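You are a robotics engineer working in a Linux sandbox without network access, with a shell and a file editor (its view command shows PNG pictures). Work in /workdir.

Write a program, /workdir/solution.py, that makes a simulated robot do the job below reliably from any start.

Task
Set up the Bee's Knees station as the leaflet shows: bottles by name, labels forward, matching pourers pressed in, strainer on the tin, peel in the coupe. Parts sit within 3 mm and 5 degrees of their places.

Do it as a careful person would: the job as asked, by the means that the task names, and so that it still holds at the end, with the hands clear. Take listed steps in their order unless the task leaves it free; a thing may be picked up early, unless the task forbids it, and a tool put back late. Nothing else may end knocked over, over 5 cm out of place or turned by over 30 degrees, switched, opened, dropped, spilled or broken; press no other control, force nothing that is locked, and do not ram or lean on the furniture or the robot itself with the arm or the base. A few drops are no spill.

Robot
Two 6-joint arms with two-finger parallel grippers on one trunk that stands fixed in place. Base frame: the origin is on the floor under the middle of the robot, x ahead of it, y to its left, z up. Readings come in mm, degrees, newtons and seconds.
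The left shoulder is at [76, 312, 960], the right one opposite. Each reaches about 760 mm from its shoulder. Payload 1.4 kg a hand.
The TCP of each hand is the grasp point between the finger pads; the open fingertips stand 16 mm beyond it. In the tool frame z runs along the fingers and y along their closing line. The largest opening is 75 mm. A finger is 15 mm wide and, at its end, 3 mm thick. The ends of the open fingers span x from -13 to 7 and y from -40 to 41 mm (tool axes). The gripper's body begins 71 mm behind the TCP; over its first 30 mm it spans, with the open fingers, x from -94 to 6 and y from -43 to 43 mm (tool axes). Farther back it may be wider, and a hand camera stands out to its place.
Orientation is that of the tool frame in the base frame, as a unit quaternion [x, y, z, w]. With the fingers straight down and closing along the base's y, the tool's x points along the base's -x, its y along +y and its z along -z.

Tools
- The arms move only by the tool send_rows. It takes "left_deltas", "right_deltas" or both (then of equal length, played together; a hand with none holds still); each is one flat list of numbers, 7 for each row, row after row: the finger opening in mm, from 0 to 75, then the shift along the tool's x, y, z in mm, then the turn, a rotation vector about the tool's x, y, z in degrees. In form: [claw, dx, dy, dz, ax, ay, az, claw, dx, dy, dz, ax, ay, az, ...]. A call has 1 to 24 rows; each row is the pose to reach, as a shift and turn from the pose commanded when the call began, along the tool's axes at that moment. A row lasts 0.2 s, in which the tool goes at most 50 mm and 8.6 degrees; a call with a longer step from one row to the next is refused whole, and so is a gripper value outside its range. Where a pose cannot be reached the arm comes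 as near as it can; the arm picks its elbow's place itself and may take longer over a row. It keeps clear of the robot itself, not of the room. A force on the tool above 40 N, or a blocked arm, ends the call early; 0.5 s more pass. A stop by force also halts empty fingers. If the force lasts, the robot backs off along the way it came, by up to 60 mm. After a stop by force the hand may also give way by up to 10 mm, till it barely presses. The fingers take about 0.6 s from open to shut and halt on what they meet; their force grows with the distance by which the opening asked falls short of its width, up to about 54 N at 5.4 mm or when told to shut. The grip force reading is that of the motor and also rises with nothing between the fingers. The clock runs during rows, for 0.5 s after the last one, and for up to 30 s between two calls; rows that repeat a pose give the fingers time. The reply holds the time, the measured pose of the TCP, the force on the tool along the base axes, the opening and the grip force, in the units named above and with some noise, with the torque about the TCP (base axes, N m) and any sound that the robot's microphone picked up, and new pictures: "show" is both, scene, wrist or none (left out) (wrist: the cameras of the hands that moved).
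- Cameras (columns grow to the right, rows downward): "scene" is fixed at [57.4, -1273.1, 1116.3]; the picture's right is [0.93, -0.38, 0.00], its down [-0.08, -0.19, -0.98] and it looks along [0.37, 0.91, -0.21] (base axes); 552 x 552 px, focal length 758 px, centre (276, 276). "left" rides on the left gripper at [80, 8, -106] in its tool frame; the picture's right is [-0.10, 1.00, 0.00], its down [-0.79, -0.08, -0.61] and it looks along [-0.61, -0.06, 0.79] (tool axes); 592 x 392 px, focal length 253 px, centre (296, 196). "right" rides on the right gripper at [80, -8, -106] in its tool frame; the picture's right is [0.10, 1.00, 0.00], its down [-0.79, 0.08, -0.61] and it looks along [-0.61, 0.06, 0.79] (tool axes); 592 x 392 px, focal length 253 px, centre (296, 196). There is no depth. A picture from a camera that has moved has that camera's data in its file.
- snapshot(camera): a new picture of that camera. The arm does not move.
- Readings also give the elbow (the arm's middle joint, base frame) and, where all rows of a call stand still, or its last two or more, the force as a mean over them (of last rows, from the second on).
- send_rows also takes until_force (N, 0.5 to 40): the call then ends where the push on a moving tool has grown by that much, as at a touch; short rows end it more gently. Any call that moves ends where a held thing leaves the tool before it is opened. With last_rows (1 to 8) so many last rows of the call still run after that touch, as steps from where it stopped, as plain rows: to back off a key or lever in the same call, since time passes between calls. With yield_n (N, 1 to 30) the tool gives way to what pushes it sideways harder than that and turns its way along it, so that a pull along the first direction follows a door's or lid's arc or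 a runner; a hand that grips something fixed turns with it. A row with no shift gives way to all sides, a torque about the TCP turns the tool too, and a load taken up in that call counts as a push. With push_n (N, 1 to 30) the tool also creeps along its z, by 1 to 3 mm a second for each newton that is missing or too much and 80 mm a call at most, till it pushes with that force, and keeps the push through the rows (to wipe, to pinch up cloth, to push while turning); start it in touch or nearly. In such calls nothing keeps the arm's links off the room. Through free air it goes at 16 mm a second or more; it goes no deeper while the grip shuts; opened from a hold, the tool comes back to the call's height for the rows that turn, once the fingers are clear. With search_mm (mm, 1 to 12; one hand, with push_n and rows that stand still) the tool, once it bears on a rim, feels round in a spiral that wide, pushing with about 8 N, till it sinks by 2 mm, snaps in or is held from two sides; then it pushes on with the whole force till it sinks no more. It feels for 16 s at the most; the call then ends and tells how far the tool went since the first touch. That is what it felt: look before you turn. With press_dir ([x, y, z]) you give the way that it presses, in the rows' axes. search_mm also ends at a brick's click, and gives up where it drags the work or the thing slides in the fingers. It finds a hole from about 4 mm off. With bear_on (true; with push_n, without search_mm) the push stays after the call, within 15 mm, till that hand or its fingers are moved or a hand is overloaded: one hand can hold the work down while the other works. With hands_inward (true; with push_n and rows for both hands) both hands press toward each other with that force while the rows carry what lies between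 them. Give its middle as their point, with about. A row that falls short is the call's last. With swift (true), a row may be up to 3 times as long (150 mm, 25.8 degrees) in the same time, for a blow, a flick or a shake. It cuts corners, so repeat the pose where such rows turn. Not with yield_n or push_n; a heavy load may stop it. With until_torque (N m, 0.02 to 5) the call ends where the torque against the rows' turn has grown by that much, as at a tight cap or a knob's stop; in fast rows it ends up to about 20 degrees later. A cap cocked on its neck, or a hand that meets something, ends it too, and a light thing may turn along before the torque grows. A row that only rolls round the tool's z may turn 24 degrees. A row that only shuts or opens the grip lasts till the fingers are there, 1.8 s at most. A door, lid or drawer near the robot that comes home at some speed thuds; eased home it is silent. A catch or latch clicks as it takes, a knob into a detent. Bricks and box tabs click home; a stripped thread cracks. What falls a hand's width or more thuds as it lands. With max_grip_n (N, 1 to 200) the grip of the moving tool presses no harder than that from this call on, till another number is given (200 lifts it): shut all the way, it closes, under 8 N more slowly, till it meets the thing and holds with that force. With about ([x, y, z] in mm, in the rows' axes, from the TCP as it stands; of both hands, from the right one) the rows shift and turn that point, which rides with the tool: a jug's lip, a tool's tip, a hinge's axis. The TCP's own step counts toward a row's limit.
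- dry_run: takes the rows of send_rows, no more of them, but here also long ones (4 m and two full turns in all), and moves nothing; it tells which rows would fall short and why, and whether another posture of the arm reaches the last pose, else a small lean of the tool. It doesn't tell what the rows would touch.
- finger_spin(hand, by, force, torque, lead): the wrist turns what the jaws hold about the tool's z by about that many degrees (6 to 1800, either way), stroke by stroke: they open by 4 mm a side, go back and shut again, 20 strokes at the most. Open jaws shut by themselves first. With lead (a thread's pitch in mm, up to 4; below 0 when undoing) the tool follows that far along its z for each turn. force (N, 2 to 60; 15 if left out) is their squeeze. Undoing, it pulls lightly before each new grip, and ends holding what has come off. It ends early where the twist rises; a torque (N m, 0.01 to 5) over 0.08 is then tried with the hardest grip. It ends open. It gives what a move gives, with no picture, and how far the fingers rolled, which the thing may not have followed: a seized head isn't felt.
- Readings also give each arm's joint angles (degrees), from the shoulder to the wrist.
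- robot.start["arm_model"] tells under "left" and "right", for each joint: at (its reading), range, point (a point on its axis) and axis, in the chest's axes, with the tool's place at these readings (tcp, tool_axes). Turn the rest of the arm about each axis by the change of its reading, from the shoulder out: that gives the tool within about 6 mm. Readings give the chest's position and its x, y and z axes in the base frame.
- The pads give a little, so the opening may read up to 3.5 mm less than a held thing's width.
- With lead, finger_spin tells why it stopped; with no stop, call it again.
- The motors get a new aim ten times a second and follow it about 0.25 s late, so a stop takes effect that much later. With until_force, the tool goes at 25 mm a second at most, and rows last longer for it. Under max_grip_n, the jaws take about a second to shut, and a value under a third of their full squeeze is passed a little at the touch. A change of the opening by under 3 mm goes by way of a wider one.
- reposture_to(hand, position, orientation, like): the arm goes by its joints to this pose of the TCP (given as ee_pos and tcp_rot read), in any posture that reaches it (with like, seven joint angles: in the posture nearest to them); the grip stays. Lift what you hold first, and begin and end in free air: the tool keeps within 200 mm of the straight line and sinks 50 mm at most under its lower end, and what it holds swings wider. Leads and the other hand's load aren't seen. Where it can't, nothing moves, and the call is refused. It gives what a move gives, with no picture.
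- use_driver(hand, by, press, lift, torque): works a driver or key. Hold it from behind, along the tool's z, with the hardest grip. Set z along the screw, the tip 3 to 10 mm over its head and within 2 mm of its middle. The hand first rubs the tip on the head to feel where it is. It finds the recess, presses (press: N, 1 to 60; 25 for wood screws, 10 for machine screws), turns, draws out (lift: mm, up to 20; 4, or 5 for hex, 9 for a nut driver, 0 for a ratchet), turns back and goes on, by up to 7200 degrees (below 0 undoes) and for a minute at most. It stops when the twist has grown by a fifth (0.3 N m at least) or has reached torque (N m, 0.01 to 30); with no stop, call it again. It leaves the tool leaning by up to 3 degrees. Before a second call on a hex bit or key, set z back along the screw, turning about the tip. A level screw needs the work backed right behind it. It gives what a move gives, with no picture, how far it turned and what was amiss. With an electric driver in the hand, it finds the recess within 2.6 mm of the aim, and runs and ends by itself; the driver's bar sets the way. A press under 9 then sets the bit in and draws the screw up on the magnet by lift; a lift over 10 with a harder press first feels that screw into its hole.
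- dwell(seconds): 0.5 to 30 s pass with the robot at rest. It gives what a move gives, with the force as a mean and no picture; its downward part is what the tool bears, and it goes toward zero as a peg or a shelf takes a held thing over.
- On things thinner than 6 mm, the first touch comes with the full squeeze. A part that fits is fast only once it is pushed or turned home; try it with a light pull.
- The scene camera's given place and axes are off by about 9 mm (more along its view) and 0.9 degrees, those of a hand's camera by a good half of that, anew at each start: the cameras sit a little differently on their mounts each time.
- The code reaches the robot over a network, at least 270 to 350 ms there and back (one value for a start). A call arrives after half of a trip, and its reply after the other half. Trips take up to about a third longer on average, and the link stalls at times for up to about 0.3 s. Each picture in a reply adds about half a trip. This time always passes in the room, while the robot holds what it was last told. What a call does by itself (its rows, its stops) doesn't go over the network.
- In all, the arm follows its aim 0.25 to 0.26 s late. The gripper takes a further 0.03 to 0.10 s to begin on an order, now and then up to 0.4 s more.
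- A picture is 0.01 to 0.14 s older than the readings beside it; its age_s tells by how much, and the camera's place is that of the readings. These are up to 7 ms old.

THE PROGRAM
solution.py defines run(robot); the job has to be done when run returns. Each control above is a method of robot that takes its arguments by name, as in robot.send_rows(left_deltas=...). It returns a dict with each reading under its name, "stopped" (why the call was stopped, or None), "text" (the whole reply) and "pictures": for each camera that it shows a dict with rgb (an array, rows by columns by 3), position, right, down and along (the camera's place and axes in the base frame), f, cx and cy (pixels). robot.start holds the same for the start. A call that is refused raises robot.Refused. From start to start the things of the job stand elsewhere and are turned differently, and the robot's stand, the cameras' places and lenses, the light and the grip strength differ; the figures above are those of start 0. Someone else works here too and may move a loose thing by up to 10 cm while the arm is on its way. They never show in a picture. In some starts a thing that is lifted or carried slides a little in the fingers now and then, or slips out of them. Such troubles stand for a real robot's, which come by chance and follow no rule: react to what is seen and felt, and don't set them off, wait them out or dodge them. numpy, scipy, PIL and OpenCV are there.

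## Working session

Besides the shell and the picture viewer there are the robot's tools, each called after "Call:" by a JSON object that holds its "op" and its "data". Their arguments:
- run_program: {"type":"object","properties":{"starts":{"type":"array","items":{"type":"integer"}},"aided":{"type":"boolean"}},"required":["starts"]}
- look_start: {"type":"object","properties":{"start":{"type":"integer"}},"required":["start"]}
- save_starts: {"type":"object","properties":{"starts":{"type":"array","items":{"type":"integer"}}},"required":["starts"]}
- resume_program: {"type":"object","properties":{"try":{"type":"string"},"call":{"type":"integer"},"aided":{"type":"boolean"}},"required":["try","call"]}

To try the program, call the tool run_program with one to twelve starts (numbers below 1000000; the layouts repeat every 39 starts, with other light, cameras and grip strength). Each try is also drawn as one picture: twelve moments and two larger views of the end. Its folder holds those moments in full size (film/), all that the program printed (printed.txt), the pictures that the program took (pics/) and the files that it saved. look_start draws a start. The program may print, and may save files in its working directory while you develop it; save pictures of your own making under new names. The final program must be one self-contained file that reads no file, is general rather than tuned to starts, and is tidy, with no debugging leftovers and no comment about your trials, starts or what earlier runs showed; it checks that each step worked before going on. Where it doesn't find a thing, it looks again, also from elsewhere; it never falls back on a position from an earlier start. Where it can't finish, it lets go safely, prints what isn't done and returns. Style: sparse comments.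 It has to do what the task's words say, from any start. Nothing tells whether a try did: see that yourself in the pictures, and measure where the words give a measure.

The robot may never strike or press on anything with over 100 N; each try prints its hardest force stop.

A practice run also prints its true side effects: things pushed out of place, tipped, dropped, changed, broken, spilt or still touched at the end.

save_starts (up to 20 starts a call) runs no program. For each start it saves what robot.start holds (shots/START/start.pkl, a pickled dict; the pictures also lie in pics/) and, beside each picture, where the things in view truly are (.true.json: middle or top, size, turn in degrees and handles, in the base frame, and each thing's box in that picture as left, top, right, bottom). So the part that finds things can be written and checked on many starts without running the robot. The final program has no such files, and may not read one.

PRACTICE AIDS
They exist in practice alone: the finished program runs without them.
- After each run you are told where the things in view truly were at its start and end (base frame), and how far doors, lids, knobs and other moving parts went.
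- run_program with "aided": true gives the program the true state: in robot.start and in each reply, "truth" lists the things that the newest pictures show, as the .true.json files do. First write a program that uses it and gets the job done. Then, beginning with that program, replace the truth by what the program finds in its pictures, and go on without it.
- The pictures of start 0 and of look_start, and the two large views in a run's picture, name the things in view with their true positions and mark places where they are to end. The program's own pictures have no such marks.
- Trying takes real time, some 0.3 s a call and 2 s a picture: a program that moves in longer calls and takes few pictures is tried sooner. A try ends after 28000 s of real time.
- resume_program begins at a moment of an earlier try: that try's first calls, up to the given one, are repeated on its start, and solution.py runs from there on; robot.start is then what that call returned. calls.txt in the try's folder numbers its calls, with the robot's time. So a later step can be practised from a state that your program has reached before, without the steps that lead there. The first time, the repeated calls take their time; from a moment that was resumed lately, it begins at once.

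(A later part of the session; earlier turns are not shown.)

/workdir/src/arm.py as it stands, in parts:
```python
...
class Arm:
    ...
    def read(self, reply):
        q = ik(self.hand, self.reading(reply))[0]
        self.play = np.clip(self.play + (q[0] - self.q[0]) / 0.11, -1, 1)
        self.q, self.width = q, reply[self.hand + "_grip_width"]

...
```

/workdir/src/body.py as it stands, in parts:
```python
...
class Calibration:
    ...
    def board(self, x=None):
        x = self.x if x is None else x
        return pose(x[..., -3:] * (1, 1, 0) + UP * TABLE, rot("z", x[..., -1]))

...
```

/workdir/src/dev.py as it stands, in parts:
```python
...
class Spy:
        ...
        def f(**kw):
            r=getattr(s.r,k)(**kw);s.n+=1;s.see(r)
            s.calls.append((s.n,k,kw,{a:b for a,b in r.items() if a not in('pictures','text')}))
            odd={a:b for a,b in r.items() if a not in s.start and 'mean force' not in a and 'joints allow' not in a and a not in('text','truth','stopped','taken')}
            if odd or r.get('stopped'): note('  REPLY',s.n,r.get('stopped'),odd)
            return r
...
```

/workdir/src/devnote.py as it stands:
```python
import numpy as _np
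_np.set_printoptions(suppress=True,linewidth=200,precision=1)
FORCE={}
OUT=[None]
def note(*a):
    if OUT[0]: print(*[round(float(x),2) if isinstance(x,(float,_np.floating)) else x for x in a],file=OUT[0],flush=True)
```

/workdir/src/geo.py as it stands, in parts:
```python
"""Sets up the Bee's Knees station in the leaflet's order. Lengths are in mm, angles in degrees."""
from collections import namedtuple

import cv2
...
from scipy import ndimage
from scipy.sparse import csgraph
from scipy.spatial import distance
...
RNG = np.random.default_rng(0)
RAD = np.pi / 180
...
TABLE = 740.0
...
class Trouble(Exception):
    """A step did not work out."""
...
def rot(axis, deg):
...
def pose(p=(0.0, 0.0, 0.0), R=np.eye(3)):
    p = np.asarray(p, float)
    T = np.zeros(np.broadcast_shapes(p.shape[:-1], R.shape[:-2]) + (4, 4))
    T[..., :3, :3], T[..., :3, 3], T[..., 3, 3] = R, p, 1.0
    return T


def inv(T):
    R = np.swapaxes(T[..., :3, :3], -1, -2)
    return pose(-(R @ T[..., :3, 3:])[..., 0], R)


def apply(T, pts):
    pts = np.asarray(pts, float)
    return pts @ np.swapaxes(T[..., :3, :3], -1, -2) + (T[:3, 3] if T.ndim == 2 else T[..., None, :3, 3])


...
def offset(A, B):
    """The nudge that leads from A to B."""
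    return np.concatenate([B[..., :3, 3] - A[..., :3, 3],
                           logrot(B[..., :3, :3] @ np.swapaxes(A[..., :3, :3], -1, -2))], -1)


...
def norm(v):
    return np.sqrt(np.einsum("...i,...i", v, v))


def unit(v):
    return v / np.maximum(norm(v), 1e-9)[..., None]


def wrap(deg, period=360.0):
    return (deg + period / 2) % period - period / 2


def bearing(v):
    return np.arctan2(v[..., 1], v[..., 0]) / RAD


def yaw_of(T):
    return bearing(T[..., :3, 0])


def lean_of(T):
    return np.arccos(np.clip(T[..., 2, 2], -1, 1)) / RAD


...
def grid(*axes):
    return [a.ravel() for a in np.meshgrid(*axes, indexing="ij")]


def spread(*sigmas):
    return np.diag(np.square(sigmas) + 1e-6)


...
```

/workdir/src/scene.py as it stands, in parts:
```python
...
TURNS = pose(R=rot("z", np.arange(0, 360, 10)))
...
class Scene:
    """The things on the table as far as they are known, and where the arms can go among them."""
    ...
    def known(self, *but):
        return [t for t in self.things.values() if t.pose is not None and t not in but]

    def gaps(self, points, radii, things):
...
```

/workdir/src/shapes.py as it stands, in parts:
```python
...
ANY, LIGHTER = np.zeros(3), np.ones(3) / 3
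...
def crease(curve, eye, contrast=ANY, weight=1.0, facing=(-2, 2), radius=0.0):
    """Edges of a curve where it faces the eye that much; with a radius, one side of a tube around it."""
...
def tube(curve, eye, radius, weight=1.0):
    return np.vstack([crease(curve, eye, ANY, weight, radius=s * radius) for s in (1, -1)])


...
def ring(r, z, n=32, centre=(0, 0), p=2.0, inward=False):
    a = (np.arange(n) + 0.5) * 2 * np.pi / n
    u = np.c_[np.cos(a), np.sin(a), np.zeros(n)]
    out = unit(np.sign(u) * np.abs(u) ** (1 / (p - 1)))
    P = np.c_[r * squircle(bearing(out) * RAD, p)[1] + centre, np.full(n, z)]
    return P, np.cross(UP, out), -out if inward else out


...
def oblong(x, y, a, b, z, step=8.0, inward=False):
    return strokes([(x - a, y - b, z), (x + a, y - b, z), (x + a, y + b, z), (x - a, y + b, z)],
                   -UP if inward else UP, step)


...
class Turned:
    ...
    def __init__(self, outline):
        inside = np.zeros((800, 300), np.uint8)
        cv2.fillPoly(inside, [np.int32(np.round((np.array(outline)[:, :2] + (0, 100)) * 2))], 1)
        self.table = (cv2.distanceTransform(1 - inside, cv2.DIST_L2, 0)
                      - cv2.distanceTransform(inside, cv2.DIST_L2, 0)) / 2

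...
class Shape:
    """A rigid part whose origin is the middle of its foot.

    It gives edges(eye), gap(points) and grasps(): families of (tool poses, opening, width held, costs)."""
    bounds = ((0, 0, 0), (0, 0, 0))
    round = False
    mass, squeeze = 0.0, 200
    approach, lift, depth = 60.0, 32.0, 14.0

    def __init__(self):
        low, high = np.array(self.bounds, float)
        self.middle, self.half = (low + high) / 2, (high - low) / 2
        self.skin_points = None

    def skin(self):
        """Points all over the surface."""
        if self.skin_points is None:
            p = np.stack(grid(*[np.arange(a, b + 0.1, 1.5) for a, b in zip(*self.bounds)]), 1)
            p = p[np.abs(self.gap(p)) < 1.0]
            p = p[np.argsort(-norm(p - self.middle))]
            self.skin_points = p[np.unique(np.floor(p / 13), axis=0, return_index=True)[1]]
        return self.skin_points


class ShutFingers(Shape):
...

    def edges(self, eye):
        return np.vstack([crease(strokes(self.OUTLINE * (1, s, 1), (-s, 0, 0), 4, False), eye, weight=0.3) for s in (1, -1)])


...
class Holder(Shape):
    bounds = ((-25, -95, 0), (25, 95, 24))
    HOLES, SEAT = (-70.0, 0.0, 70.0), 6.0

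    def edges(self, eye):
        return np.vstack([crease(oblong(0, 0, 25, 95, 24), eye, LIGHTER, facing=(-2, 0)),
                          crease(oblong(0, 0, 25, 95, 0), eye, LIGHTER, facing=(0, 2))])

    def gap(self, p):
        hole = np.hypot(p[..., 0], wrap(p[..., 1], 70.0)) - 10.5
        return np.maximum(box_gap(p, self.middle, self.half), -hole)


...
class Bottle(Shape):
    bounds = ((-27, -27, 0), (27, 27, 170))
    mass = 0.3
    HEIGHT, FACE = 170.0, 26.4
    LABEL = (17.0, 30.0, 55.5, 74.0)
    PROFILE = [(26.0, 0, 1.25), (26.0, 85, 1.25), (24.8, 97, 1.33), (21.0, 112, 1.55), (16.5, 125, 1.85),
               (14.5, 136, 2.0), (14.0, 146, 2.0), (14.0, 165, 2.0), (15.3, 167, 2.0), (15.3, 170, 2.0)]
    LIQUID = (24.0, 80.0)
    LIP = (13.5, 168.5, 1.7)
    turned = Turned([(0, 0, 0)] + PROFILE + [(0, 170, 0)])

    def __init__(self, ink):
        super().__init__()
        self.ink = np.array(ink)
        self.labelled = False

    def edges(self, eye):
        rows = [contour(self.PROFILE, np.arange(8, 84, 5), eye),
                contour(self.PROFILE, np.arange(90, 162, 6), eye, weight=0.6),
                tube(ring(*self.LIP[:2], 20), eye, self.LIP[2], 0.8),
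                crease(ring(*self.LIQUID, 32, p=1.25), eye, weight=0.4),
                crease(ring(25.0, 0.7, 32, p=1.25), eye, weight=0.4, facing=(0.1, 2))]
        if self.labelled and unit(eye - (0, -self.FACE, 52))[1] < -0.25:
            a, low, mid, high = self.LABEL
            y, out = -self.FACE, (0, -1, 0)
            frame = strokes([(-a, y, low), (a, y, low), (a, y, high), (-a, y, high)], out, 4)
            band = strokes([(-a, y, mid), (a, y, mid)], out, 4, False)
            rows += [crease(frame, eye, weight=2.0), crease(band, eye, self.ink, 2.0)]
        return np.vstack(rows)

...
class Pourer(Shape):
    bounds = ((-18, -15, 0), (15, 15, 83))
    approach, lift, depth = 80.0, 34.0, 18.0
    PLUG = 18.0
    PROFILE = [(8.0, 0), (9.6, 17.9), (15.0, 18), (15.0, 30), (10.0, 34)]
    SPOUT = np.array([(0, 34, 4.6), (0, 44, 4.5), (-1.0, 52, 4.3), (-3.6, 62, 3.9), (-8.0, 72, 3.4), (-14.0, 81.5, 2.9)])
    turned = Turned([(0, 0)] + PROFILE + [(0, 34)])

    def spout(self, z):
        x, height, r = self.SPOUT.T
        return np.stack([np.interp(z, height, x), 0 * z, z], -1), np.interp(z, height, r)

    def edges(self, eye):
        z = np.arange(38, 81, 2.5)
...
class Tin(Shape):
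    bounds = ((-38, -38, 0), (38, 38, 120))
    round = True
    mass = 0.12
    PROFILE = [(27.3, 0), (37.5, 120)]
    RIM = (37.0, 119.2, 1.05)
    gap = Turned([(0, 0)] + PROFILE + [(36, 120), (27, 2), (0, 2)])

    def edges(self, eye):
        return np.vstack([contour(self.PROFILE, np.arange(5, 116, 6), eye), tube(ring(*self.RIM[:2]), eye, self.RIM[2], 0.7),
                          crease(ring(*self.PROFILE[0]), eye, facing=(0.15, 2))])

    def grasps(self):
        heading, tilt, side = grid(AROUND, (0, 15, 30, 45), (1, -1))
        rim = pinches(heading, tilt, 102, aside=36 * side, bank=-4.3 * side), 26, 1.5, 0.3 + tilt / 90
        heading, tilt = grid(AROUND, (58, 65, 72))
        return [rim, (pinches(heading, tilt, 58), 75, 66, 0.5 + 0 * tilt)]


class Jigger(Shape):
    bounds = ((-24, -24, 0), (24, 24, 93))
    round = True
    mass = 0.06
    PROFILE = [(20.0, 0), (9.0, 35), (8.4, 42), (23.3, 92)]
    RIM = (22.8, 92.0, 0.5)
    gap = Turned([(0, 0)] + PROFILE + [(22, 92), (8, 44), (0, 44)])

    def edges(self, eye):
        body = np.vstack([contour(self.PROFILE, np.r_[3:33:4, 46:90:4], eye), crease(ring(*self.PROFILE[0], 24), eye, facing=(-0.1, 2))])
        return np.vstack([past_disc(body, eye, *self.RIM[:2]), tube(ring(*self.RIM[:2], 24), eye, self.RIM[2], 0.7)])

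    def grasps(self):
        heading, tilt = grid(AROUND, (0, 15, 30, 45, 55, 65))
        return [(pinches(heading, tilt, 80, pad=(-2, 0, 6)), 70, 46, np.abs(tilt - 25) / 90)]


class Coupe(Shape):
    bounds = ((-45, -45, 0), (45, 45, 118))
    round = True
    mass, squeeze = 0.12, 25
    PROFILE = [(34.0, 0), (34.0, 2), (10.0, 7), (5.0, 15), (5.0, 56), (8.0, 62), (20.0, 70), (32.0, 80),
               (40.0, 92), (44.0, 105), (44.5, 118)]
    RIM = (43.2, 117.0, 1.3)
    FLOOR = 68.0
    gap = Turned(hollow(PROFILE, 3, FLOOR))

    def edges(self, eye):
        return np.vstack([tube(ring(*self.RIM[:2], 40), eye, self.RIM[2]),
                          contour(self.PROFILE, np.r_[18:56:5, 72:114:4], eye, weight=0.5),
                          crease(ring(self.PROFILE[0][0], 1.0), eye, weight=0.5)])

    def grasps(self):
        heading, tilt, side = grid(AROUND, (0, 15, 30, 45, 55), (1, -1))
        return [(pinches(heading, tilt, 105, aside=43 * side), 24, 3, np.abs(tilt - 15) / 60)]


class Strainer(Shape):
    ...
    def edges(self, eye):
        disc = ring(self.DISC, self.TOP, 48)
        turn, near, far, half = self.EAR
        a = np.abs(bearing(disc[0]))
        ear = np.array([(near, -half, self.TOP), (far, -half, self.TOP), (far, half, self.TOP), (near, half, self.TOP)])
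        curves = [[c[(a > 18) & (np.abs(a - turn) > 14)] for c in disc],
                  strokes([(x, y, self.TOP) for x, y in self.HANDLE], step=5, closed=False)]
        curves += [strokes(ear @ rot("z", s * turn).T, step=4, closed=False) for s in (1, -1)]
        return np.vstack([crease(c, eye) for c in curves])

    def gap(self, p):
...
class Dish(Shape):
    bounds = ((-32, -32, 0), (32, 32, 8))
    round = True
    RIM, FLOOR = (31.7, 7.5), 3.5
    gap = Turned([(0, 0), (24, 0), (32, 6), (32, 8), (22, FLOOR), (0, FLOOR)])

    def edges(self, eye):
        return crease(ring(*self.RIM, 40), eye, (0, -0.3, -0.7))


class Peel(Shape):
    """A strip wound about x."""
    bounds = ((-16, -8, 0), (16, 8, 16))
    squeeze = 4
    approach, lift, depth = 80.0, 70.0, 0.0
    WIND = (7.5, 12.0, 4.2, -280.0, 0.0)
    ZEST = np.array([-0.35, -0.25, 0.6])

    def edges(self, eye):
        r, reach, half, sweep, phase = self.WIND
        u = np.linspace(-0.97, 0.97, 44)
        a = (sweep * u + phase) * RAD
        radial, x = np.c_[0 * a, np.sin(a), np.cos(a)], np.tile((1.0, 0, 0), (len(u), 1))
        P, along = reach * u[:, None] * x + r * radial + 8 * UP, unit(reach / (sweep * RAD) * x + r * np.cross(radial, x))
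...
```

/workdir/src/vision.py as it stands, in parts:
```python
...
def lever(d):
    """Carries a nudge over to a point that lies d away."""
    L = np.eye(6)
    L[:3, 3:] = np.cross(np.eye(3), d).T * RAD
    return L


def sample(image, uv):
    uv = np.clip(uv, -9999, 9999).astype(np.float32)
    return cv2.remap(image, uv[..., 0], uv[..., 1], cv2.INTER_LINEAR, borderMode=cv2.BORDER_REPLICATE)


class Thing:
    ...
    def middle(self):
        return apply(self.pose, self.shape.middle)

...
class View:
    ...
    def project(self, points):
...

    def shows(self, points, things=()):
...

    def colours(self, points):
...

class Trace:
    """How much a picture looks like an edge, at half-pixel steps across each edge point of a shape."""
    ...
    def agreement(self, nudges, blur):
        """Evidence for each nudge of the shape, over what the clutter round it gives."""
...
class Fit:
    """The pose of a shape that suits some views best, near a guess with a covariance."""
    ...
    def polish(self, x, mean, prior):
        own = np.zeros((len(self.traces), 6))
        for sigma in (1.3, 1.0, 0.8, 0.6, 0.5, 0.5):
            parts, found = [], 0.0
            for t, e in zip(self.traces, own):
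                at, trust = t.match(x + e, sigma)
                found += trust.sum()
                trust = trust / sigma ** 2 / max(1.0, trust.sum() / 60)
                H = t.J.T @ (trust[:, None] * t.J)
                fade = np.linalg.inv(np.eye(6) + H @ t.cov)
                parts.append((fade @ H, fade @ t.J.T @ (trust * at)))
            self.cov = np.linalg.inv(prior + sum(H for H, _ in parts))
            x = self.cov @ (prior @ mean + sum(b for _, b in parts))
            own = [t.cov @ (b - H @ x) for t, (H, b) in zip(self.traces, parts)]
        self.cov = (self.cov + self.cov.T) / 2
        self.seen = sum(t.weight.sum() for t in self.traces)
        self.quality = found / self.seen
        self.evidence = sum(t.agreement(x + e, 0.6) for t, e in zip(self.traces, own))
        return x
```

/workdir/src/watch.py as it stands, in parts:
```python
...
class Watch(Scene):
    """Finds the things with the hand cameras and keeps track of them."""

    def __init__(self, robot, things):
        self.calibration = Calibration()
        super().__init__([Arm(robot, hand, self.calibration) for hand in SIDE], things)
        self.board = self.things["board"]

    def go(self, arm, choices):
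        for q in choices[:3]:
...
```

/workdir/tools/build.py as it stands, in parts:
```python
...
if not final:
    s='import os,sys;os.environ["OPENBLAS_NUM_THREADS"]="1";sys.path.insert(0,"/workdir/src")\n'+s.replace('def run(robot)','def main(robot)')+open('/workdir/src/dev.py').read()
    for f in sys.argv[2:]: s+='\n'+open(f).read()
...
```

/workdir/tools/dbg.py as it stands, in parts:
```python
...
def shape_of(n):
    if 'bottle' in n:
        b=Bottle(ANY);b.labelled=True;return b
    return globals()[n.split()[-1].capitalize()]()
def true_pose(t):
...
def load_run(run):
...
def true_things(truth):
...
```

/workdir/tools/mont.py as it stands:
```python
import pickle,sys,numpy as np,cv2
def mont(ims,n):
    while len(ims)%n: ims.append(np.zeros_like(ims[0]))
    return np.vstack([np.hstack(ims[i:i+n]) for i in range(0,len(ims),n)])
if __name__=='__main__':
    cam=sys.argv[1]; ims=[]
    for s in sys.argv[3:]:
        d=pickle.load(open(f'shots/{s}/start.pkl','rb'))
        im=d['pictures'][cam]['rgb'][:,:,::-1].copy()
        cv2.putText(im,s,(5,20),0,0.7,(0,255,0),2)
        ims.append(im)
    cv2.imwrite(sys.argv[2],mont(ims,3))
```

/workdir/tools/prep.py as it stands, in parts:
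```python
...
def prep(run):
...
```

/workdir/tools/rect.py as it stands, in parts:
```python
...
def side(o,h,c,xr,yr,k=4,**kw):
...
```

View /workdir/v/a.png

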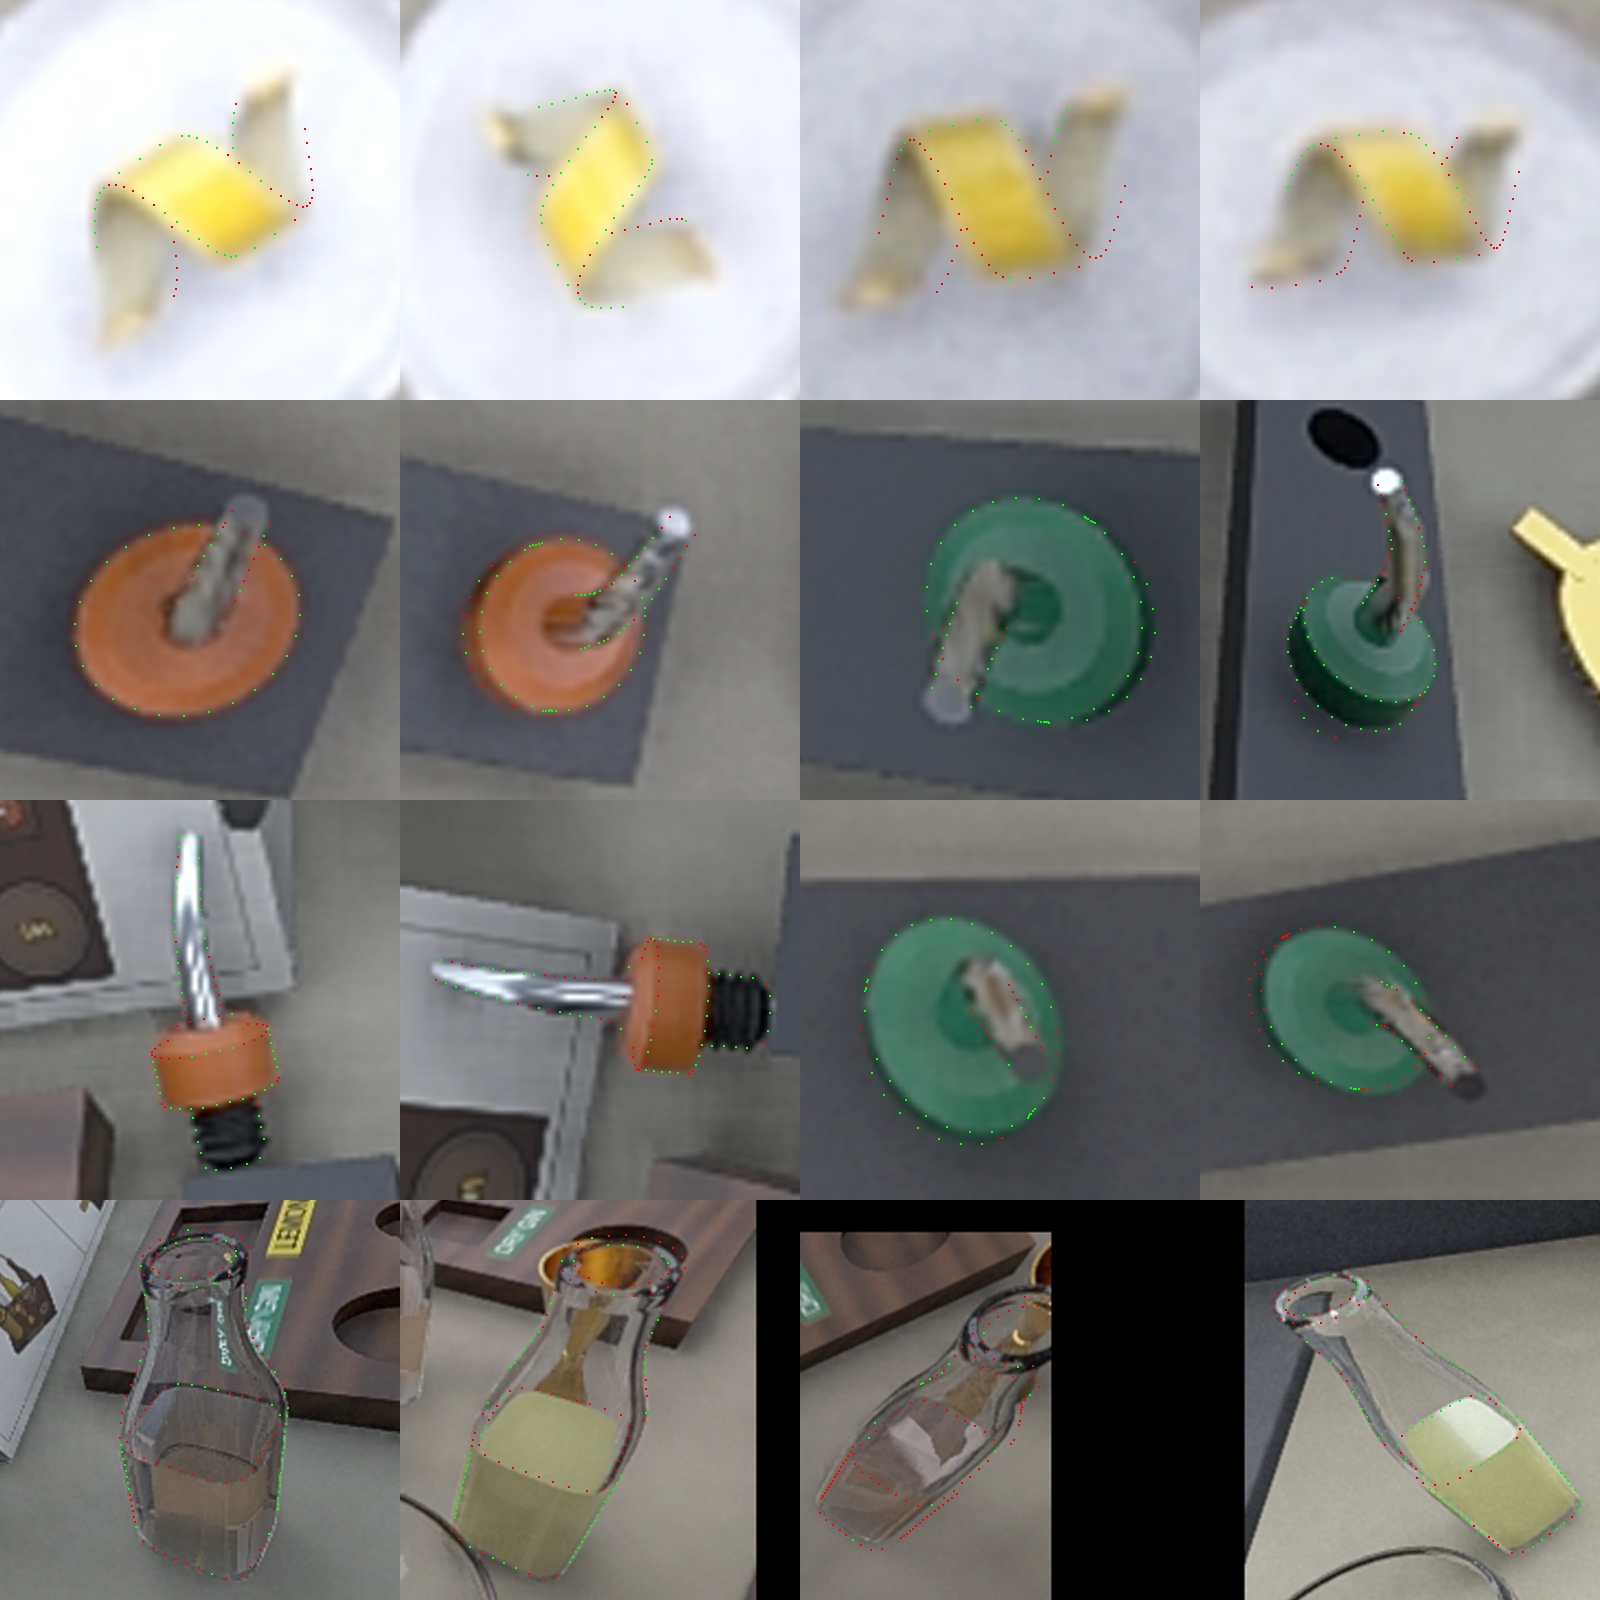

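```bash
cd /workdir && python - <<'EOF'
s=open('src/shapes.py').read()
def rep(a,b):
    global s
    assert a in s,a
    s=s.replace(a,b)
rep("PROFILE = [(8.0, 0), (9.6, 17.9), (15.0, 18), (15.0, 30), (10.0, 34)]","PROFILE = [(8.0, 0), (8.8, 17.9), (15.0, 18), (15.0, 30.4), (11.5, 34)]")
rep("[(0, 34, 4.6), (0, 44, 4.5), (-1.0, 52, 4.3), (-3.6, 62, 3.9), (-8.0, 72, 3.4), (-14.0, 81.5, 2.9)]","[(0, 34, 4.6), (0, 44, 4.3), (-0.6, 52.5, 3.9), (-2.9, 62.5, 3.4), (-8.1, 72.5, 2.9), (-14.2, 82, 2.4)]")
rep("LABEL = (17.0, 30.0, 55.5, 74.0)","LABEL = (17.4, 30.0, 55.5, 73.0)")
rep("""[(26.0, 0, 1.25), (26.0, 85, 1.25), (24.8, 97, 1.33), (21.0, 112, 1.55), (16.5, 125, 1.85),
               (14.5, 136, 2.0), (14.0, 146, 2.0), (14.0, 165, 2.0), (15.3, 167, 2.0), (15.3, 170, 2.0)]""","""[(25.7, 0, 1.25), (25.7, 85, 1.25), (24.4, 97, 1.33), (20.8, 112, 1.55), (17.3, 125, 1.85),
               (14.9, 136, 2.0), (14.5, 146, 2.0), (14.5, 165, 2.0), (15.1, 167, 2.0), (15.1, 170, 2.0)]""")
rep("LIQUID = (24.0, 80.0)\n    LIP = (13.5, 168.5, 1.7)","LIQUID = (23.6, 77.7)\n    LIP = (13.5, 168.9, 1.6)\n    outline, period = ring(*LIP[:2]), 90")
rep("WIND = (7.5, 12.0, 4.2, -280.0, 0.0)","WIND = (7.3, 12.8, 4.3, -275.0, 0.0)")
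rep("    round = False\n","    round, period = False, 360\n    outline = None\n")
rep("    HOLES, SEAT = (-70.0, 0.0, 70.0), 6.0\n","    HOLES, SEAT = (-70.0, 0.0, 70.0), 6.0\n    outline, period = oblong(0, 0, 25, 95, 24), 180\n")
rep("crease(oblong(0, 0, 25, 95, 24), eye, LIGHTER, facing=(-2, 0))","crease(self.outline, eye, LIGHTER, facing=(-2, 0))")
rep("    RIM = (37.0, 119.2, 1.05)\n","    RIM = (37.0, 119.2, 1.05)\n    outline = ring(*RIM[:2])\n")
rep("tube(ring(*self.RIM[:2]), eye, self.RIM[2], 0.7)","tube(self.outline, eye, self.RIM[2], 0.7)")
rep("    RIM = (22.8, 92.0, 0.5)\n","    RIM = (22.8, 92.0, 0.5)\n    outline = ring(*RIM[:2], 24)\n")
rep("tube(ring(*self.RIM[:2], 24), eye","tube(self.outline, eye")
rep("    RIM = (43.2, 117.0, 1.3)\n","    RIM = (43.3, 116.9, 1.3)\n    outline = ring(*RIM[:2], 40)\n")
rep("tube(ring(*self.RIM[:2], 40), eye","tube(self.outline, eye")
rep("    RIM, FLOOR = (31.7, 7.5), 3.5\n","    FLOOR = 3.5\n    outline = ring(32.1, 7.6, 40)\n")
rep("crease(ring(*self.RIM, 40), eye, (0, -0.3, -0.7))","crease(self.outline, eye, (0, -0.3, -0.7))")
rep("""    def edges(self, eye):
        disc = ring(self.DISC""","""    def __init__(self):
        super().__init__()
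        disc = ring(self.DISC""")
rep("""        return np.vstack([crease(c, eye) for c in curves])
""","""        self.outline = [np.vstack(part) for part in zip(*curves)]

    def edges(self, eye):
        return crease(self.outline, eye)
""")
rep("""    def spout(self, z):""","""    def __init__(self, hue):
        super().__init__()
        self.hue, self.spot = hue, (0, 0, 26)

    def spout(self, z):""")
rep("    squeeze = 4\n","    period, hue, spot = 180, 49, (0, 0, 14)\n    squeeze = 4\n")
open('src/shapes.py','w').write(s)
s=open('tools/dbg.py').read()
rep("    return globals()[n","    if 'pourer' in n: return Pourer(dict(green=148,yellow=52,orange=20)[n.split()[0]])\n    return globals()[n")
open('tools/dbg.py','w').write(s)
EOF
cat > /tmp/col.py <<'EOF'
import sys;sys.path.insert(0,'/workdir/tools')
from prep import *
import collections
H=collections.defaultdict(list)
def hsv(c): return cv2.cvtColor(np.float32(c).reshape(1,-1,3)/255,cv2.COLOR_RGB2HSV)[0]
for r in [5,9,12,15,18,19,21,22,30,31]:
    V,th=prep('010_start%d'%r)
    for n,t in th.items():
        oth=[o for o in th.values() if o is not t]
        for v in V:
            if norm(v.pose[:3,3]-t.middle())>480: continue
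            def col(P):
                P=apply(t.pose,P);m=v.shows(P,oth)
                if m.mean()>.7: return np.median(v.colours(P[m]),0)
            if 'pourer' in n and t.fit.quality>.35 or n=='peel':
                c=col(ring(10,31)[0] if 'pour' in n else ring(1.5,15)[0])
                if c is not None: H[n].append(hsv(c)[0])
                c=col(ring(50,0)[0])
                if c is not None: H['table'].append(hsv(c)[0])
            if 'bottle' in n:
                a,b=col(np.vstack([ring(8,z,8)[0] for z in (15,30,45,60)])),col(ring(55,0)[0])
                if a is not None and b is not None: d=np.log(a/b);H['liq '+n].append([d[0]-d[1],d[1]-d[2],d[1]])
                for k in range(4):
                    R=rot('z',90*k);e=unit(apply(inv(t.pose),v.pose[:3,3])@R-(0,-26,52))
                    if e[1]<-.25:
                        a,b=[col(np.column_stack(grid(np.arange(-14,15,4),-26.4,z))@R.T) for z in((59,62,66,70),(34,40,46,52))]
                        if a is not None and b is not None: d=np.log((a+5)/(b+5));H[n+str(min(k,1))].append([d[0]-d[1],d[1]-d[2],d[1]])
for k in sorted(H): print('%-18s'%k,len(H[k]),*np.percentile(H[k],[2,15,50,85,98],axis=0).T)
EOF
python /tmp/col.py
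```

```text
gin bottle0        15 [-0.74 -0.5  -0.35 -0.17 -0.14] [0.08 0.1  0.14 0.2  0.26] [-0.69 -0.65 -0.52 -0.36 -0.19]
gin bottle1        46 [-0.03 -0.01 -0.    0.01  0.03] [-0.05 -0.02  0.    0.02  0.06] [-0.24 -0.14 -0.02  0.04  0.35]
green pourer       70 [143.34 150.84 158.14 164.25 172.35] [0.27 0.34 0.41 0.49 0.53] [0.25 0.29 0.34 0.41 0.5 ]
honey bottle0      26 [0.13 0.33 0.41 0.54 0.64] [0.09 0.16 0.25 0.37 0.66] [-0.76 -0.67 -0.53 -0.41 -0.13]
honey bottle1      61 [-0.02 -0.    0.03  0.06  0.08] [-0.02  0.    0.02  0.07  0.09] [-0.14 -0.07  0.01  0.11  0.2 ]
lemon bottle0      7 [-0.08  0.09  0.12  0.14  0.14] [-0.12  0.83  1.02  1.15  1.18] [-0.18 -0.18 -0.15 -0.06  0.19]
lemon bottle1      31 [-0.01 -0.01 -0.   -0.    0.  ] [-0.04 -0.01  0.    0.01  0.02] [-0.01  0.01  0.02  0.05  0.07]
liq gin bottle     35 [-0.11 -0.06 -0.03 -0.    0.01] [-0.16 -0.14 -0.05 -0.01  0.05] [-0.34 -0.19 -0.05  0.3   0.43]
liq honey bottle   60 [0.08 0.09 0.13 0.16 0.2 ] [-0.04 -0.    0.07  0.11  0.15] [-0.61 -0.41 -0.26 -0.17 -0.04]
liq lemon bottle   34 [-0.07 -0.07 -0.05 -0.02 -0.  ] [0.02 0.04 0.24 0.31 0.34] [-0.13  0.03  0.17  0.33  0.4 ]
orange pourer      29 [13.   14.94 15.48 17.71 18.49] [0.47 0.54 0.59 0.64 0.72] [0.45 0.5  0.59 0.65 0.72]
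peel               28 [43.57 46.98 48.46 52.94 56.98] [0.48 0.55 0.66 0.73 0.78] [0.63 0.77 0.84 0.94 1.  ]
table              70 [ 27.07  30.88  41.3   73.48 162.7 ] [0.03 0.04 0.1  0.19 0.26] [0.33 0.4  0.5  0.61 0.79]
yellow pourer      45 [ 43.47  48.06  49.82  53.09 218.1 ] [0.2  0.6  0.73 0.78 0.81] [0.3  0.56 0.68 0.85 0.93]
```

```bash
cd /workdir && python - <<'EOF'
s=open('src/shapes.py').read()
def rep(a,b):
    global s
    assert a in s,a
    s=s.replace(a,b)
rep('''    def __init__(self, ink):
        super().__init__()
        self.ink = np.array(ink)
        self.labelled = False
''','''    def __init__(self, ink, liquid):
        """Takes the tints of the label's band and of the liquid. Faces holds the odds of each to bear the label."""
        super().__init__()
        self.ink, self.liquid, self.faces = np.array(ink), np.array(liquid), np.zeros(4)
''')
rep("if self.labelled and unit","if self.faces[0] > 0.5 and unit")
rep("crease(band, eye, self.ink, 2.0)","crease(band, eye, LIGHTER, 2.0)")
rep('''    def __init__(self, hue):
        super().__init__()
        self.hue, self.spot = hue, (0, 0, 26)
''','''    def __init__(self, hue, saturation):
        super().__init__()
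        self.colour, self.spot = (hue, saturation), (0, 0, 26)
''')
rep("period, hue, spot = 180, 49, (0, 0, 14)","period, colour, spot = 180, (49, 0.6), (0, 0, 13)")
open('src/shapes.py','w').write(s)
s=open('tools/dbg.py').read()
rep("b=Bottle(ANY);b.labelled=True;return b","b=Bottle(*dict(gin=((-0.35,0.14),(-0.03,-0.05)),lemon=((0.11,0.9),(-0.05,0.2)),honey=((0.41,0.25),(0.13,0.07)))[n.split()[0]]);b.faces[0]=5;return b")
rep("Pourer(dict(green=148,yellow=52,orange=20)[n.split()[0]])","Pourer(*dict(green=(158,.4),yellow=(50,.7),orange=(16,.6))[n.split()[0]])")
open('tools/dbg.py','w').write(s)
EOF
cat > src/find.py <<'EOF'
from watch import *
# ---------------------------------------------------------------- finding things

CELL = 2.5


def outline_votes(views, xs, ys, z):
    """Edges that the views see in a level plane, as complex numbers of twice their normal's angle."""
    fine = [np.repeat(a, 2) + np.tile((-CELL / 4, CELL / 4), len(a)) for a in (xs, ys)]
    plane = np.column_stack(grid(*fine, z)).reshape(2 * len(xs), -1, 3)
    votes = np.zeros((len(xs), len(ys), 2), np.float32)
    for view in views:
        uv = view.project(plane)
        image, seen = sample(view.image, uv), sample(view.open, uv)
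        gx, gy = (cv2.Sobel(image, -1, k, 1 - k, scale=1 / 8) for k in (0, 1))
        xx, yy, xy = (np.einsum("ijk,ijk->ij", a, b) for a, b in ((gx, gx), (gy, gy), (gx, gy)))
        votes += cv2.resize(np.dstack([xx - yy, 2 * xy]) * (seen / (xx + yy + 50))[..., None], votes.shape[1::-1])
    return cv2.GaussianBlur(votes, (0, 0), 0.6) @ (1, 1j)


def peaks(score, count):
    tops = np.argwhere((score == ndimage.maximum_filter(score, 9)) & (score > 0))
    return [tuple(top) for top in tops[np.argsort(-score[tuple(tops.T)])[:count]]]


def outline_guesses(shape, views, xs, ys, level):
    P, _, out = shape.outline
    votes = np.fft.fft2(outline_votes(views, xs, ys, level + P[0, 2]))
    yaws = np.arange(0, shape.period, 6) if np.ptp(norm(P)) > 1 else [0]
    scores = []
    for yaw in yaws:
        stamp, cells = np.zeros(votes.shape, complex), np.int32(np.round(P @ rot("z", yaw).T / CELL))
        np.add.at(stamp, (cells[:, 0], cells[:, 1]), np.exp(2j * (bearing(out) + yaw) * RAD))
        scores.append(np.fft.ifft2(votes * np.fft.fft2(stamp).conj()).real)
    best = np.argmax(scores, 0)
    return [pose([xs[i], ys[j], level], rot("z", yaws[best[i, j]])) for i, j in peaks(np.max(scores, 0), 30)]


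def colour_votes(colour, view, points, blur):
    hue, saturation, value = cv2.split(cv2.cvtColor(view.image / 255, cv2.COLOR_RGB2HSV))
    like = np.exp(-((hue - colour[0]) * colour[1] ** 2 / 4.5) ** 4) * (saturation > 0.62 * colour[1]) * (value > 0.12)
    return sample(cv2.GaussianBlur(like * view.open, (0, 0), blur), view.project(points))


def colour_guesses(shape, views, xs, ys, level):
    zs = level + np.arange(12, 45, 5)
    space = np.column_stack(grid(xs, ys, zs)).reshape(len(xs), -1, 3)
    score = sum(colour_votes(shape.colour, view, space, shape.half[1] / 3) for view in views).reshape(len(xs), len(ys), -1)
    return [pose(np.subtract([xs[i], ys[j], zs[k]], shape.spot)) for i, j, k in peaks(score - 0.4, 12)]


def tint(view, T, patch, ground, things):
    """The colour of a patch against that of another, as log ratios of red to green and of green to blue."""
    logs = []
    for points in (apply(T, patch), apply(T, ground)):
        seen = view.shows(points, things)
        if seen.mean() < 0.6:
            return None
        logs.append(np.log(np.median(view.colours(points[seen]), 0) + 5))
    return np.diff(logs[1] - logs[0])


def tumbled(n):
    """Turns that tip a thing evenly every way, as far as onto its side."""
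    k, spin = grid(np.arange(n), np.arange(0, 360, 90))
    return rot("z", k * 137.5) @ rot("y", np.arccos(0.97 - 1.2 * k / n) / RAD) @ rot("z", spin)


class Finder(Watch):
    """Finds the things with the hand cameras and keeps track of them."""
    SURE, DOUBT = 0.27, 0.16

    def best_views(self, thing, T, views, count=4):
        skin, others = apply(T, thing.shape.skin()[::2]), self.known(thing)
        worth = np.array([v.shows(skin, others).mean() ** 2 / norm(v.pose[:3, 3] - skin.mean(0)) for v in views])
        return [views[i] for i in np.argsort(-worth)[:count] if worth[i] > 0.2 * worth.max()]

    def vacant(self, thing, T):
        core = apply(T, [thing.shape.middle, thing.shape.middle * (1, 1, 0.3)] if thing.shape.outline else [thing.shape.spot])
        return self.gaps(core, 0.0, self.known(thing)).min() > 2

    def trials(self, thing, guess, views):
        """Fits from a guess, for the ways in which the thing may be turned there."""
        shape, others = thing.shape, self.known(thing)
        if shape.outline:
            turn = 0 if shape.round else 12 if isinstance(shape, Bottle) else 4
            for yaw in (0, 30, 60) if isinstance(shape, Bottle) else (0,):
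                yield Fit(shape, guess @ pose(R=rot("z", yaw)), spread(3, 3, 0.7, 0.3, 0.3, turn), views, others)
            return
        spot, shifts = pose(shape.spot), RNG.normal(size=(150, 6)) * (2, 2, 3, 0, 0, 0)
        ways = [(rot("z", np.arange(0, shape.period, 30)), (1.5, 1.5, 15), 2)]
        ways += [(tumbled(70), (12, 12, 12), 6)] if isinstance(shape, Pourer) else []
        for turns, sigmas, count in ways:
            poses = guess @ spot @ pose(R=turns) @ inv(spot)
            traces = ([Trace(view, shape, T, np.zeros((6, 6)), (), 14) for view in views[:3]] for T in poses)
            scores = [np.max(sum(t.agreement(shifts, 1.5) for t in group if len(t.weight))) for group in traces]
            for T in poses[np.argsort(scores)[::-1][:count]]:
                L = lever(T[:3, 3] - apply(T, shape.spot))
                cov = L @ spread(2.5, 2.5, 4, *sigmas) @ L.T
                fit = Fit(shape, Fit(shape, T, cov, views, others).pose, cov, views, others)
                yield fit
                if fit.quality > 0.42 and fit.completeness() > 0.2:
                    return

    def search(self, thing, views, centre, reach, level=TABLE, count=4):
        """Good fits of a thing that stands at a level within reach of a centre, best first."""
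        xs, ys = (np.arange(c - r, c + r, CELL) for c, r in zip(centre, reach))
        guesses = (outline_guesses if thing.shape.outline else colour_guesses)(thing.shape, views, xs, ys, level)
        fits = []
        for guess in [T for T in guesses if self.vacant(thing, T)][:count]:
            fit = max(self.trials(thing, guess, self.best_views(thing, guess, views)), key=lambda f: f.evidence)
            note("  search", thing.name, fit.pose[:3, 3], yaw_of(fit.pose), lean_of(fit.pose), "q", fit.quality, fit.completeness(), fit.evidence, fit.seen, len(fit.traces))
            if fit.quality > self.SURE and fit.seen > 60:
                fits.append(fit)
        return sorted(fits, key=lambda f: -f.evidence * f.quality)

    def find_leaflet(self, views):
        leaflet = self.things["leaflet"]
        guesses = self.board.pose @ pose(np.column_stack(grid(np.arange(-120, 121, 60), 230, 0)))
        fits = [Fit(leaflet.shape, T, spread(15, 25, 0.5, 0.2, 0.2, 4), views, [self.board]) for T in guesses]
        fit = max(fits, key=lambda f: f.evidence)
        note("  leaflet", [(round(f.evidence), round(f.quality, 2)) for f in fits])
        if fit.quality < 0.4:
            raise Trouble("the leaflet is not to be seen")
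        leaflet.pose = fit.pose

    def read_label(self, thing, views):
        """Weighs which face of a bottle bears its label, and turns the bottle's frame to suit."""
        shape, others = thing.shape, self.known(thing)
        band, paper = (np.column_stack(grid(np.arange(-14, 15, 4), -shape.FACE, z)) for z in ((59, 62, 66, 70), (34, 40, 46, 52)))
        for k, view in itertools.product(range(4), views):
            T = thing.pose @ TURNS[9 * k]
            if unit(apply(inv(T), view.pose[:3, 3]) - band.mean(0))[1] < -0.25:
                seen = tint(view, T, band, paper, others)
                if seen is not None:
                    shape.faces[k] += np.clip((norm(seen) - norm(seen - shape.ink)) / norm(shape.ink) * 2 + 0.4, -1, 2)
        k = shape.faces.argmax()
        thing.pose, shape.faces = thing.pose @ TURNS[9 * k], np.roll(shape.faces, -k).clip(-3, 4)

    def name_bottles(self, bottles, fits, views):
        liquid, table = np.vstack([ring(8, z, 8)[0] for z in (10, 25, 40)]), ring(55, 0)[0]
        misfit = np.zeros((len(fits), len(bottles)))
        for row, fit in zip(misfit, fits):
            tints = [t for t in (tint(trace.view, fit.pose, liquid, table, self.known()) for trace in fit.traces) if t is not None]
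            row += [norm(np.mean(tints, 0) - b.shape.liquid) if tints else 0.1 for b in bottles]
        note("  bottles", misfit.round(2).tolist())
        for i, j in zip(*linear_sum_assignment(misfit)):
            bottles[j].pose = fits[i].pose
        for bottle in bottles:
            if bottle.pose is not None:
                self.read_label(bottle, views)

    def find(self, things, views, *where):
        bottles = [t for t in things if isinstance(t.shape, Bottle)]
        for thing in things:
            if thing not in bottles:
                thing.pose = next((fit.pose for fit in self.search(thing, views, *where)), None)
        if bottles:
            for bottle in bottles:
                bottle.shape.faces[:] = 0
            fits = self.search(bottles[0], views, *where, count=3 + len(bottles))
            fits = [f for i, f in enumerate(fits) if all(norm(offset(f.pose, g.pose)[:3]) > 45 for g in fits[:i])]
            self.name_bottles(bottles, fits[:len(bottles)], views)
EOF
python - <<'EOF'
s=open('/workdir/src/geo.py').read()
s=s.replace("from collections import namedtuple\n","import itertools\nfrom collections import namedtuple\n").replace("from scipy.sparse","from scipy.optimize import linear_sum_assignment\nfrom scipy.sparse")
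open('/workdir/src/geo.py','w').write(s)
s=open('/workdir/src/vision.py').read()
s=s.replace("""                found += trust.sum()
""","""                found, t.trust = found + trust.sum(), trust
""")
s+='''
    def completeness(self):
        """The share of edges that was found in the worse half, upper or lower, of the shape."""
        if not self.traces:
            return 0.0
        z, weight, trust = np.vstack([np.c_[t.rows[:, 2], t.weight, t.trust] for t in self.traces]).T
        return min(trust[half].sum() / weight[half].sum() for half in np.array_split(np.argsort(z), 2))
'''
open('/workdir/src/vision.py','w').write(s)
s=open('/workdir/src/watch.py').read()
s=s.replace('"""Finds the things with the hand cameras and keeps track of them."""','"""Takes pictures with the hand cameras and places them by the board."""')
open('/workdir/src/watch.py','w').write(s)
EOF
cat > tools/tfind.py <<'EOF'
import os,sys;os.environ["OPENBLAS_NUM_THREADS"]="1";sys.path.insert(0,'/workdir/tools')
from dbg import *
from find import *
import devnote
cv2.setNumThreads(1)
ORDER='board,leaflet,holder,tin,jigger,strainer,dish,coupe,gin bottle,lemon bottle,honey bottle,green pourer,yellow pourer,orange pourer,peel'.split(',')
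for run in sys.argv[1:]:
    run=run if 'start' in run else '010_start'+run
    devnote.OUT[0]=open(f'/tmp/find_{run}.txt','w')
    V,_=load_run(run);V=V[:26];tr=true_things(V[-1].truth);B=V[-1].est['board']@inv(tr['board'].pose)
    F=Finder.__new__(Finder);Scene.__init__(F,[],[Thing(n,shape_of(n)) for n in ORDER]);F.board=F.things['board'];F.board.pose=V[-1].est['board'];F.floor=TABLE
    t0=time.time();F.find_leaflet(V[:14]);t1=time.time()
    F.find(list(F.things.values())[2:],V[14:],F.board.pose[:2,3]+(50,0),(320,600));print(run,'%.1f %.1f'%(t1-t0,time.time()-t1))
    for n,t in F.things.items():
        if n not in tr: continue
        if t.pose is None: print('   ',n,'MISSING');continue
        T=B@tr[n].pose;e=t.middle()-apply(T,t.shape.middle);y=0 if t.shape.round else wrap(yaw_of(t.pose)-yaw_of(T),360 if 'bottle' in n else t.shape.period)
        if norm(e)>6 or abs(y)>5 or lean_of(t.pose)>5 or 'bottle' in n and t.shape.faces[0]<1: print('   ',n,e,round(y),round(lean_of(t.pose)),getattr(t.shape,'faces',''))
EOF
(python tools/tfind.py 5 9 12 15 18 > /tmp/a.txt 2>&1 & python tools/tfind.py 19 21 22 30 31 > /tmp/b.txt 2>&1; wait); cat /tmp/a.txt /tmp/b.txt; cat /tmp/find_010_start22.txt
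```

```text
010_start5 0.8 28.1
    strainer MISSING
    dish MISSING
    lemon bottle [-2.25  0.24 -0.26] -93 0 [ 0.  0. -2. -3.]
    honey bottle [-0.43  0.83 -0.69] -93 0 [ 0.    0.   -3.   -0.97]
    yellow pourer [ 0.89  0.01 -0.76] -29 2 
010_start9 0.4 25.0
    strainer MISSING
    dish MISSING
    gin bottle [ 2.88 -1.08 -0.4 ] -4 0 [ 0.  0. -2. -1.]
    lemon bottle [ 2.79 -1.04 -0.56] 4 0 [ 0. -1. -2.  0.]
    honey bottle MISSING
    yellow pourer [ 205.72 -143.67  -41.53] 114 81 
010_start12 0.4 19.6
    strainer MISSING
    dish MISSING
    gin bottle [-3.2   0.44  0.28] -3 0 [ 0.  0. -3.  0.]
    lemon bottle [-3.91 -1.51  0.73] -1 0 [ 0.87 -2.    0.    0.  ]
    orange pourer [-0.25  2.04 -0.74] 8 2 
    peel MISSING
010_start15 0.4 22.8
    tin [ 5.84 -0.88  1.66] 0 1 
    strainer MISSING
    dish MISSING
    lemon bottle [-0.37  4.17 -0.12] -112 1 [ 0.  0. -2. -1.]
    honey bottle [ 5.04 -1.06  0.78] -98 0 [ 0.    0.    0.   -2.79]
    orange pourer [ 6.63 -1.59 -0.39] 173 85 
    peel MISSING
010_start18 0.4 24.8
    strainer MISSING
    dish MISSING
    gin bottle [ 1.56 -1.   -0.07] 0 0 [ 0.98 -3.    0.    0.  ]
    lemon bottle [ 0.96 -0.94 -0.07] -5 0 [ 0. -1. -2. -1.]
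    green pourer [-0.39 -0.04 -0.52] 6 0 
    yellow pourer [-0.99 -1.05 -0.86] -10 1 
    orange pourer [-59.16 112.65 -11.11] 89 86 
010_start19 0.8 26.5
    jigger MISSING
    strainer MISSING
    dish MISSING
    gin bottle MISSING
    green pourer [ 1.59  0.26 -0.52] 7 0 
    orange pourer [ 1.7  -0.42  3.43] -1 82 
    peel MISSING
010_start21 0.5 19.6
    strainer MISSING
    dish MISSING
    gin bottle MISSING
    lemon bottle [-1.51 -1.57 -1.23] -6 1 [ 0.  0. -2. -1.]
    honey bottle [-5.88  2.78 -0.82] -6 0 [ 2.37 -1.41  0.    0.  ]
    peel MISSING
010_start22 0.4 28.7
    strainer MISSING
    dish MISSING
    gin bottle [-1.52  0.29 -0.01] -89 1 [ 0.  0. -3. -3.]
    lemon bottle [-4.04  0.29  0.93] 2 0 [ 0.  0. -3. -3.]
    honey bottle [-1.38  1.05  0.07] -4 0 [ 0.    0.   -1.71 -1.  ]
    green pourer MISSING
    yellow pourer MISSING
    orange pourer [ 1.64  1.18 -1.71] 0 87 
    peel MISSING
010_start30 0.4 19.4
    strainer MISSING
    dish MISSING
    gin bottle [ 0.42  0.99 -0.48] -91 0 [ 0.  0. -1. -2.]
    lemon bottle [0.1  0.08 0.17] -90 0 [ 0.  0. -2. -2.]
    yellow pourer [0.05 1.02 0.5 ] 9 3 
    orange pourer [-0.57  1.53 -1.02] -1 86 
    peel MISSING
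010_start31 0.5 25.3
    jigger MISSING
    strainer MISSING
    dish MISSING
    gin bottle [ 2.63 -1.27  1.49] -12 0 [ 0.33 -3.    0.    0.  ]
    honey bottle MISSING
    orange pourer [-1.78 -1.77  1.82] -34 43 
    peel MISSING
  leaflet [(249, np.float64(0.51)), (420, np.float64(0.69)), (423, np.float64(0.69)), (260, np.float64(0.46)), (242, np.float64(0.43))]
  search holder [ 399.11 -264.22  738.46] 89.61 0.16 q 0.65 0.51 67.23 136.0 3
  search holder [ 547.71 -542.94  739.68] 89.73 0.08 q 0.19 0.01 30.51 221.0 4
  search holder [ 433.07 -550.75  739.36] 89.64 0.09 q 0.25 0.0 36.85 215.0 4
  search holder [ 509.79 -546.31  739.39] 89.68 0.1 q 0.27 0.01 41.99 229.0 4
  search tin [ 580.15 -364.97  741.17] 0.0 0.13 q 0.53 0.51 138.69 348.6 4
  search tin [390.94 324.4  739.72] 0.0 0.27 q 0.15 0.12 26.57 217.6 3
  search tin [ 140.13 -425.12  740.  ] 0.0 0.0 q 0.09 0.02 0.55 10.0 1
  search tin [ 713.73 -308.46  739.8 ] -0.0 0.16 q 0.06 0.05 5.76 105.2 2
  search jigger [526.24 268.07 739.41] 0.0 0.21 q 0.13 0.11 27.41 284.4 4
  search jigger [532.92 350.12 740.09] -0.0 0.21 q 0.11 0.06 34.18 337.4 4
  search jigger [290.73 197.48 740.11] -0.0 0.43 q 0.43 0.37 33.95 80.6 1
  search jigger [ 296.63 -354.89  740.77] 0.0 0.15 q 0.35 0.22 15.36 45.6 1
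  search coupe [389.53 331.68 741.05] 0.0 0.36 q 0.52 0.29 105.21 277.0 3
  search coupe [ 586.22 -362.9   740.01] 0.0 0.24 q 0.13 0.08 15.97 211.0 3
  search coupe [ 707.44 -315.29  740.05] 0.0 0.21 q 0.1 0.05 11.51 146.0 2
  search coupe [ 562.53 -443.03  740.01] -0.0 0.08 q 0.05 0.04 14.38 384.0 4
  search green pourer [ 508.74 -599.83  753.5 ] 141.71 111.8 q 0.18 0.07 62.47 371.8 4
  search green pourer [ 261.5  -613.93  747.81] 139.28 100.15 q 0.15 0.03 34.19 257.1 3
  search green pourer [ 316.46 -617.62  742.15] 129.72 94.28 q 0.17 0.04 35.32 235.0 3
  search green pourer [ 332.74 -661.03  749.02] -122.56 73.65 q 0.03 0.02 3.35 174.4 2
  search yellow pourer [ 510.59 -379.08  752.21] -86.7 91.35 q 0.18 0.16 45.63 369.8 4
  search yellow pourer [ 418.37 -366.3   759.18] -123.45 100.23 q 0.26 0.06 56.37 366.6 4
  search yellow pourer [ 472.8  -302.46  766.94] 32.63 110.27 q 0.17 0.12 43.93 339.2 4
  search yellow pourer [ 453.98 -340.46  742.26] -77.81 35.09 q 0.2 0.18 46.71 340.2 4
  search orange pourer [ 502.49 -271.01  751.45] 88.36 87.28 q 0.4 0.33 75.7 230.1 3
  search orange pourer [ 380.67 -125.21  765.25] -169.34 68.59 q 0.39 0.34 23.29 88.0 1
  search orange pourer [425.33 197.94 772.38] -136.7 103.94 q 0.14 0.13 28.59 284.4 3
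  search orange pourer [ 394.64 -180.77  774.92] -170.78 81.69 q 0.18 0.16 36.28 220.3 3
  search peel [ 493.61 -376.53  738.49] -8.35 0.3 q 0.1 0.06 23.51 295.0 4
  search peel [532.46 348.03 749.23] 48.08 1.03 q 0.04 0.01 7.5 289.0 4
  search peel [ 444.13 -365.62  737.95] 131.85 0.25 q 0.1 0.08 21.78 296.5 4
  search peel [ 497.49 -342.08  738.12] 2.85 3.46 q 0.14 0.08 28.56 279.0 4
  search gin bottle [536.11 267.76 740.  ] 27.63 0.69 q 0.35 0.34 103.46 369.2 4
  search gin bottle [543.16 357.56 740.93] 75.61 0.11 q 0.43 0.32 118.01 338.8 4
  search gin bottle [447.45 179.83 740.08] 13.16 0.46 q 0.39 0.36 70.65 242.2 3
  search gin bottle [ 413.86 -605.47  739.86] -0.04 0.3 q 0.18 0.05 16.69 130.4 2
  search gin bottle [ 722.26 -487.82  739.89] 22.31 0.12 q 0.05 0.03 13.6 340.0 4
  search gin bottle [ 628.44 -277.39  739.8 ] 65.37 0.09 q 0.07 0.03 7.85 103.2 2
  bottles [[0.31, 0.07, 0.24], [0.02, 0.26, 0.2], [0.21, 0.22, 0.01]]
```

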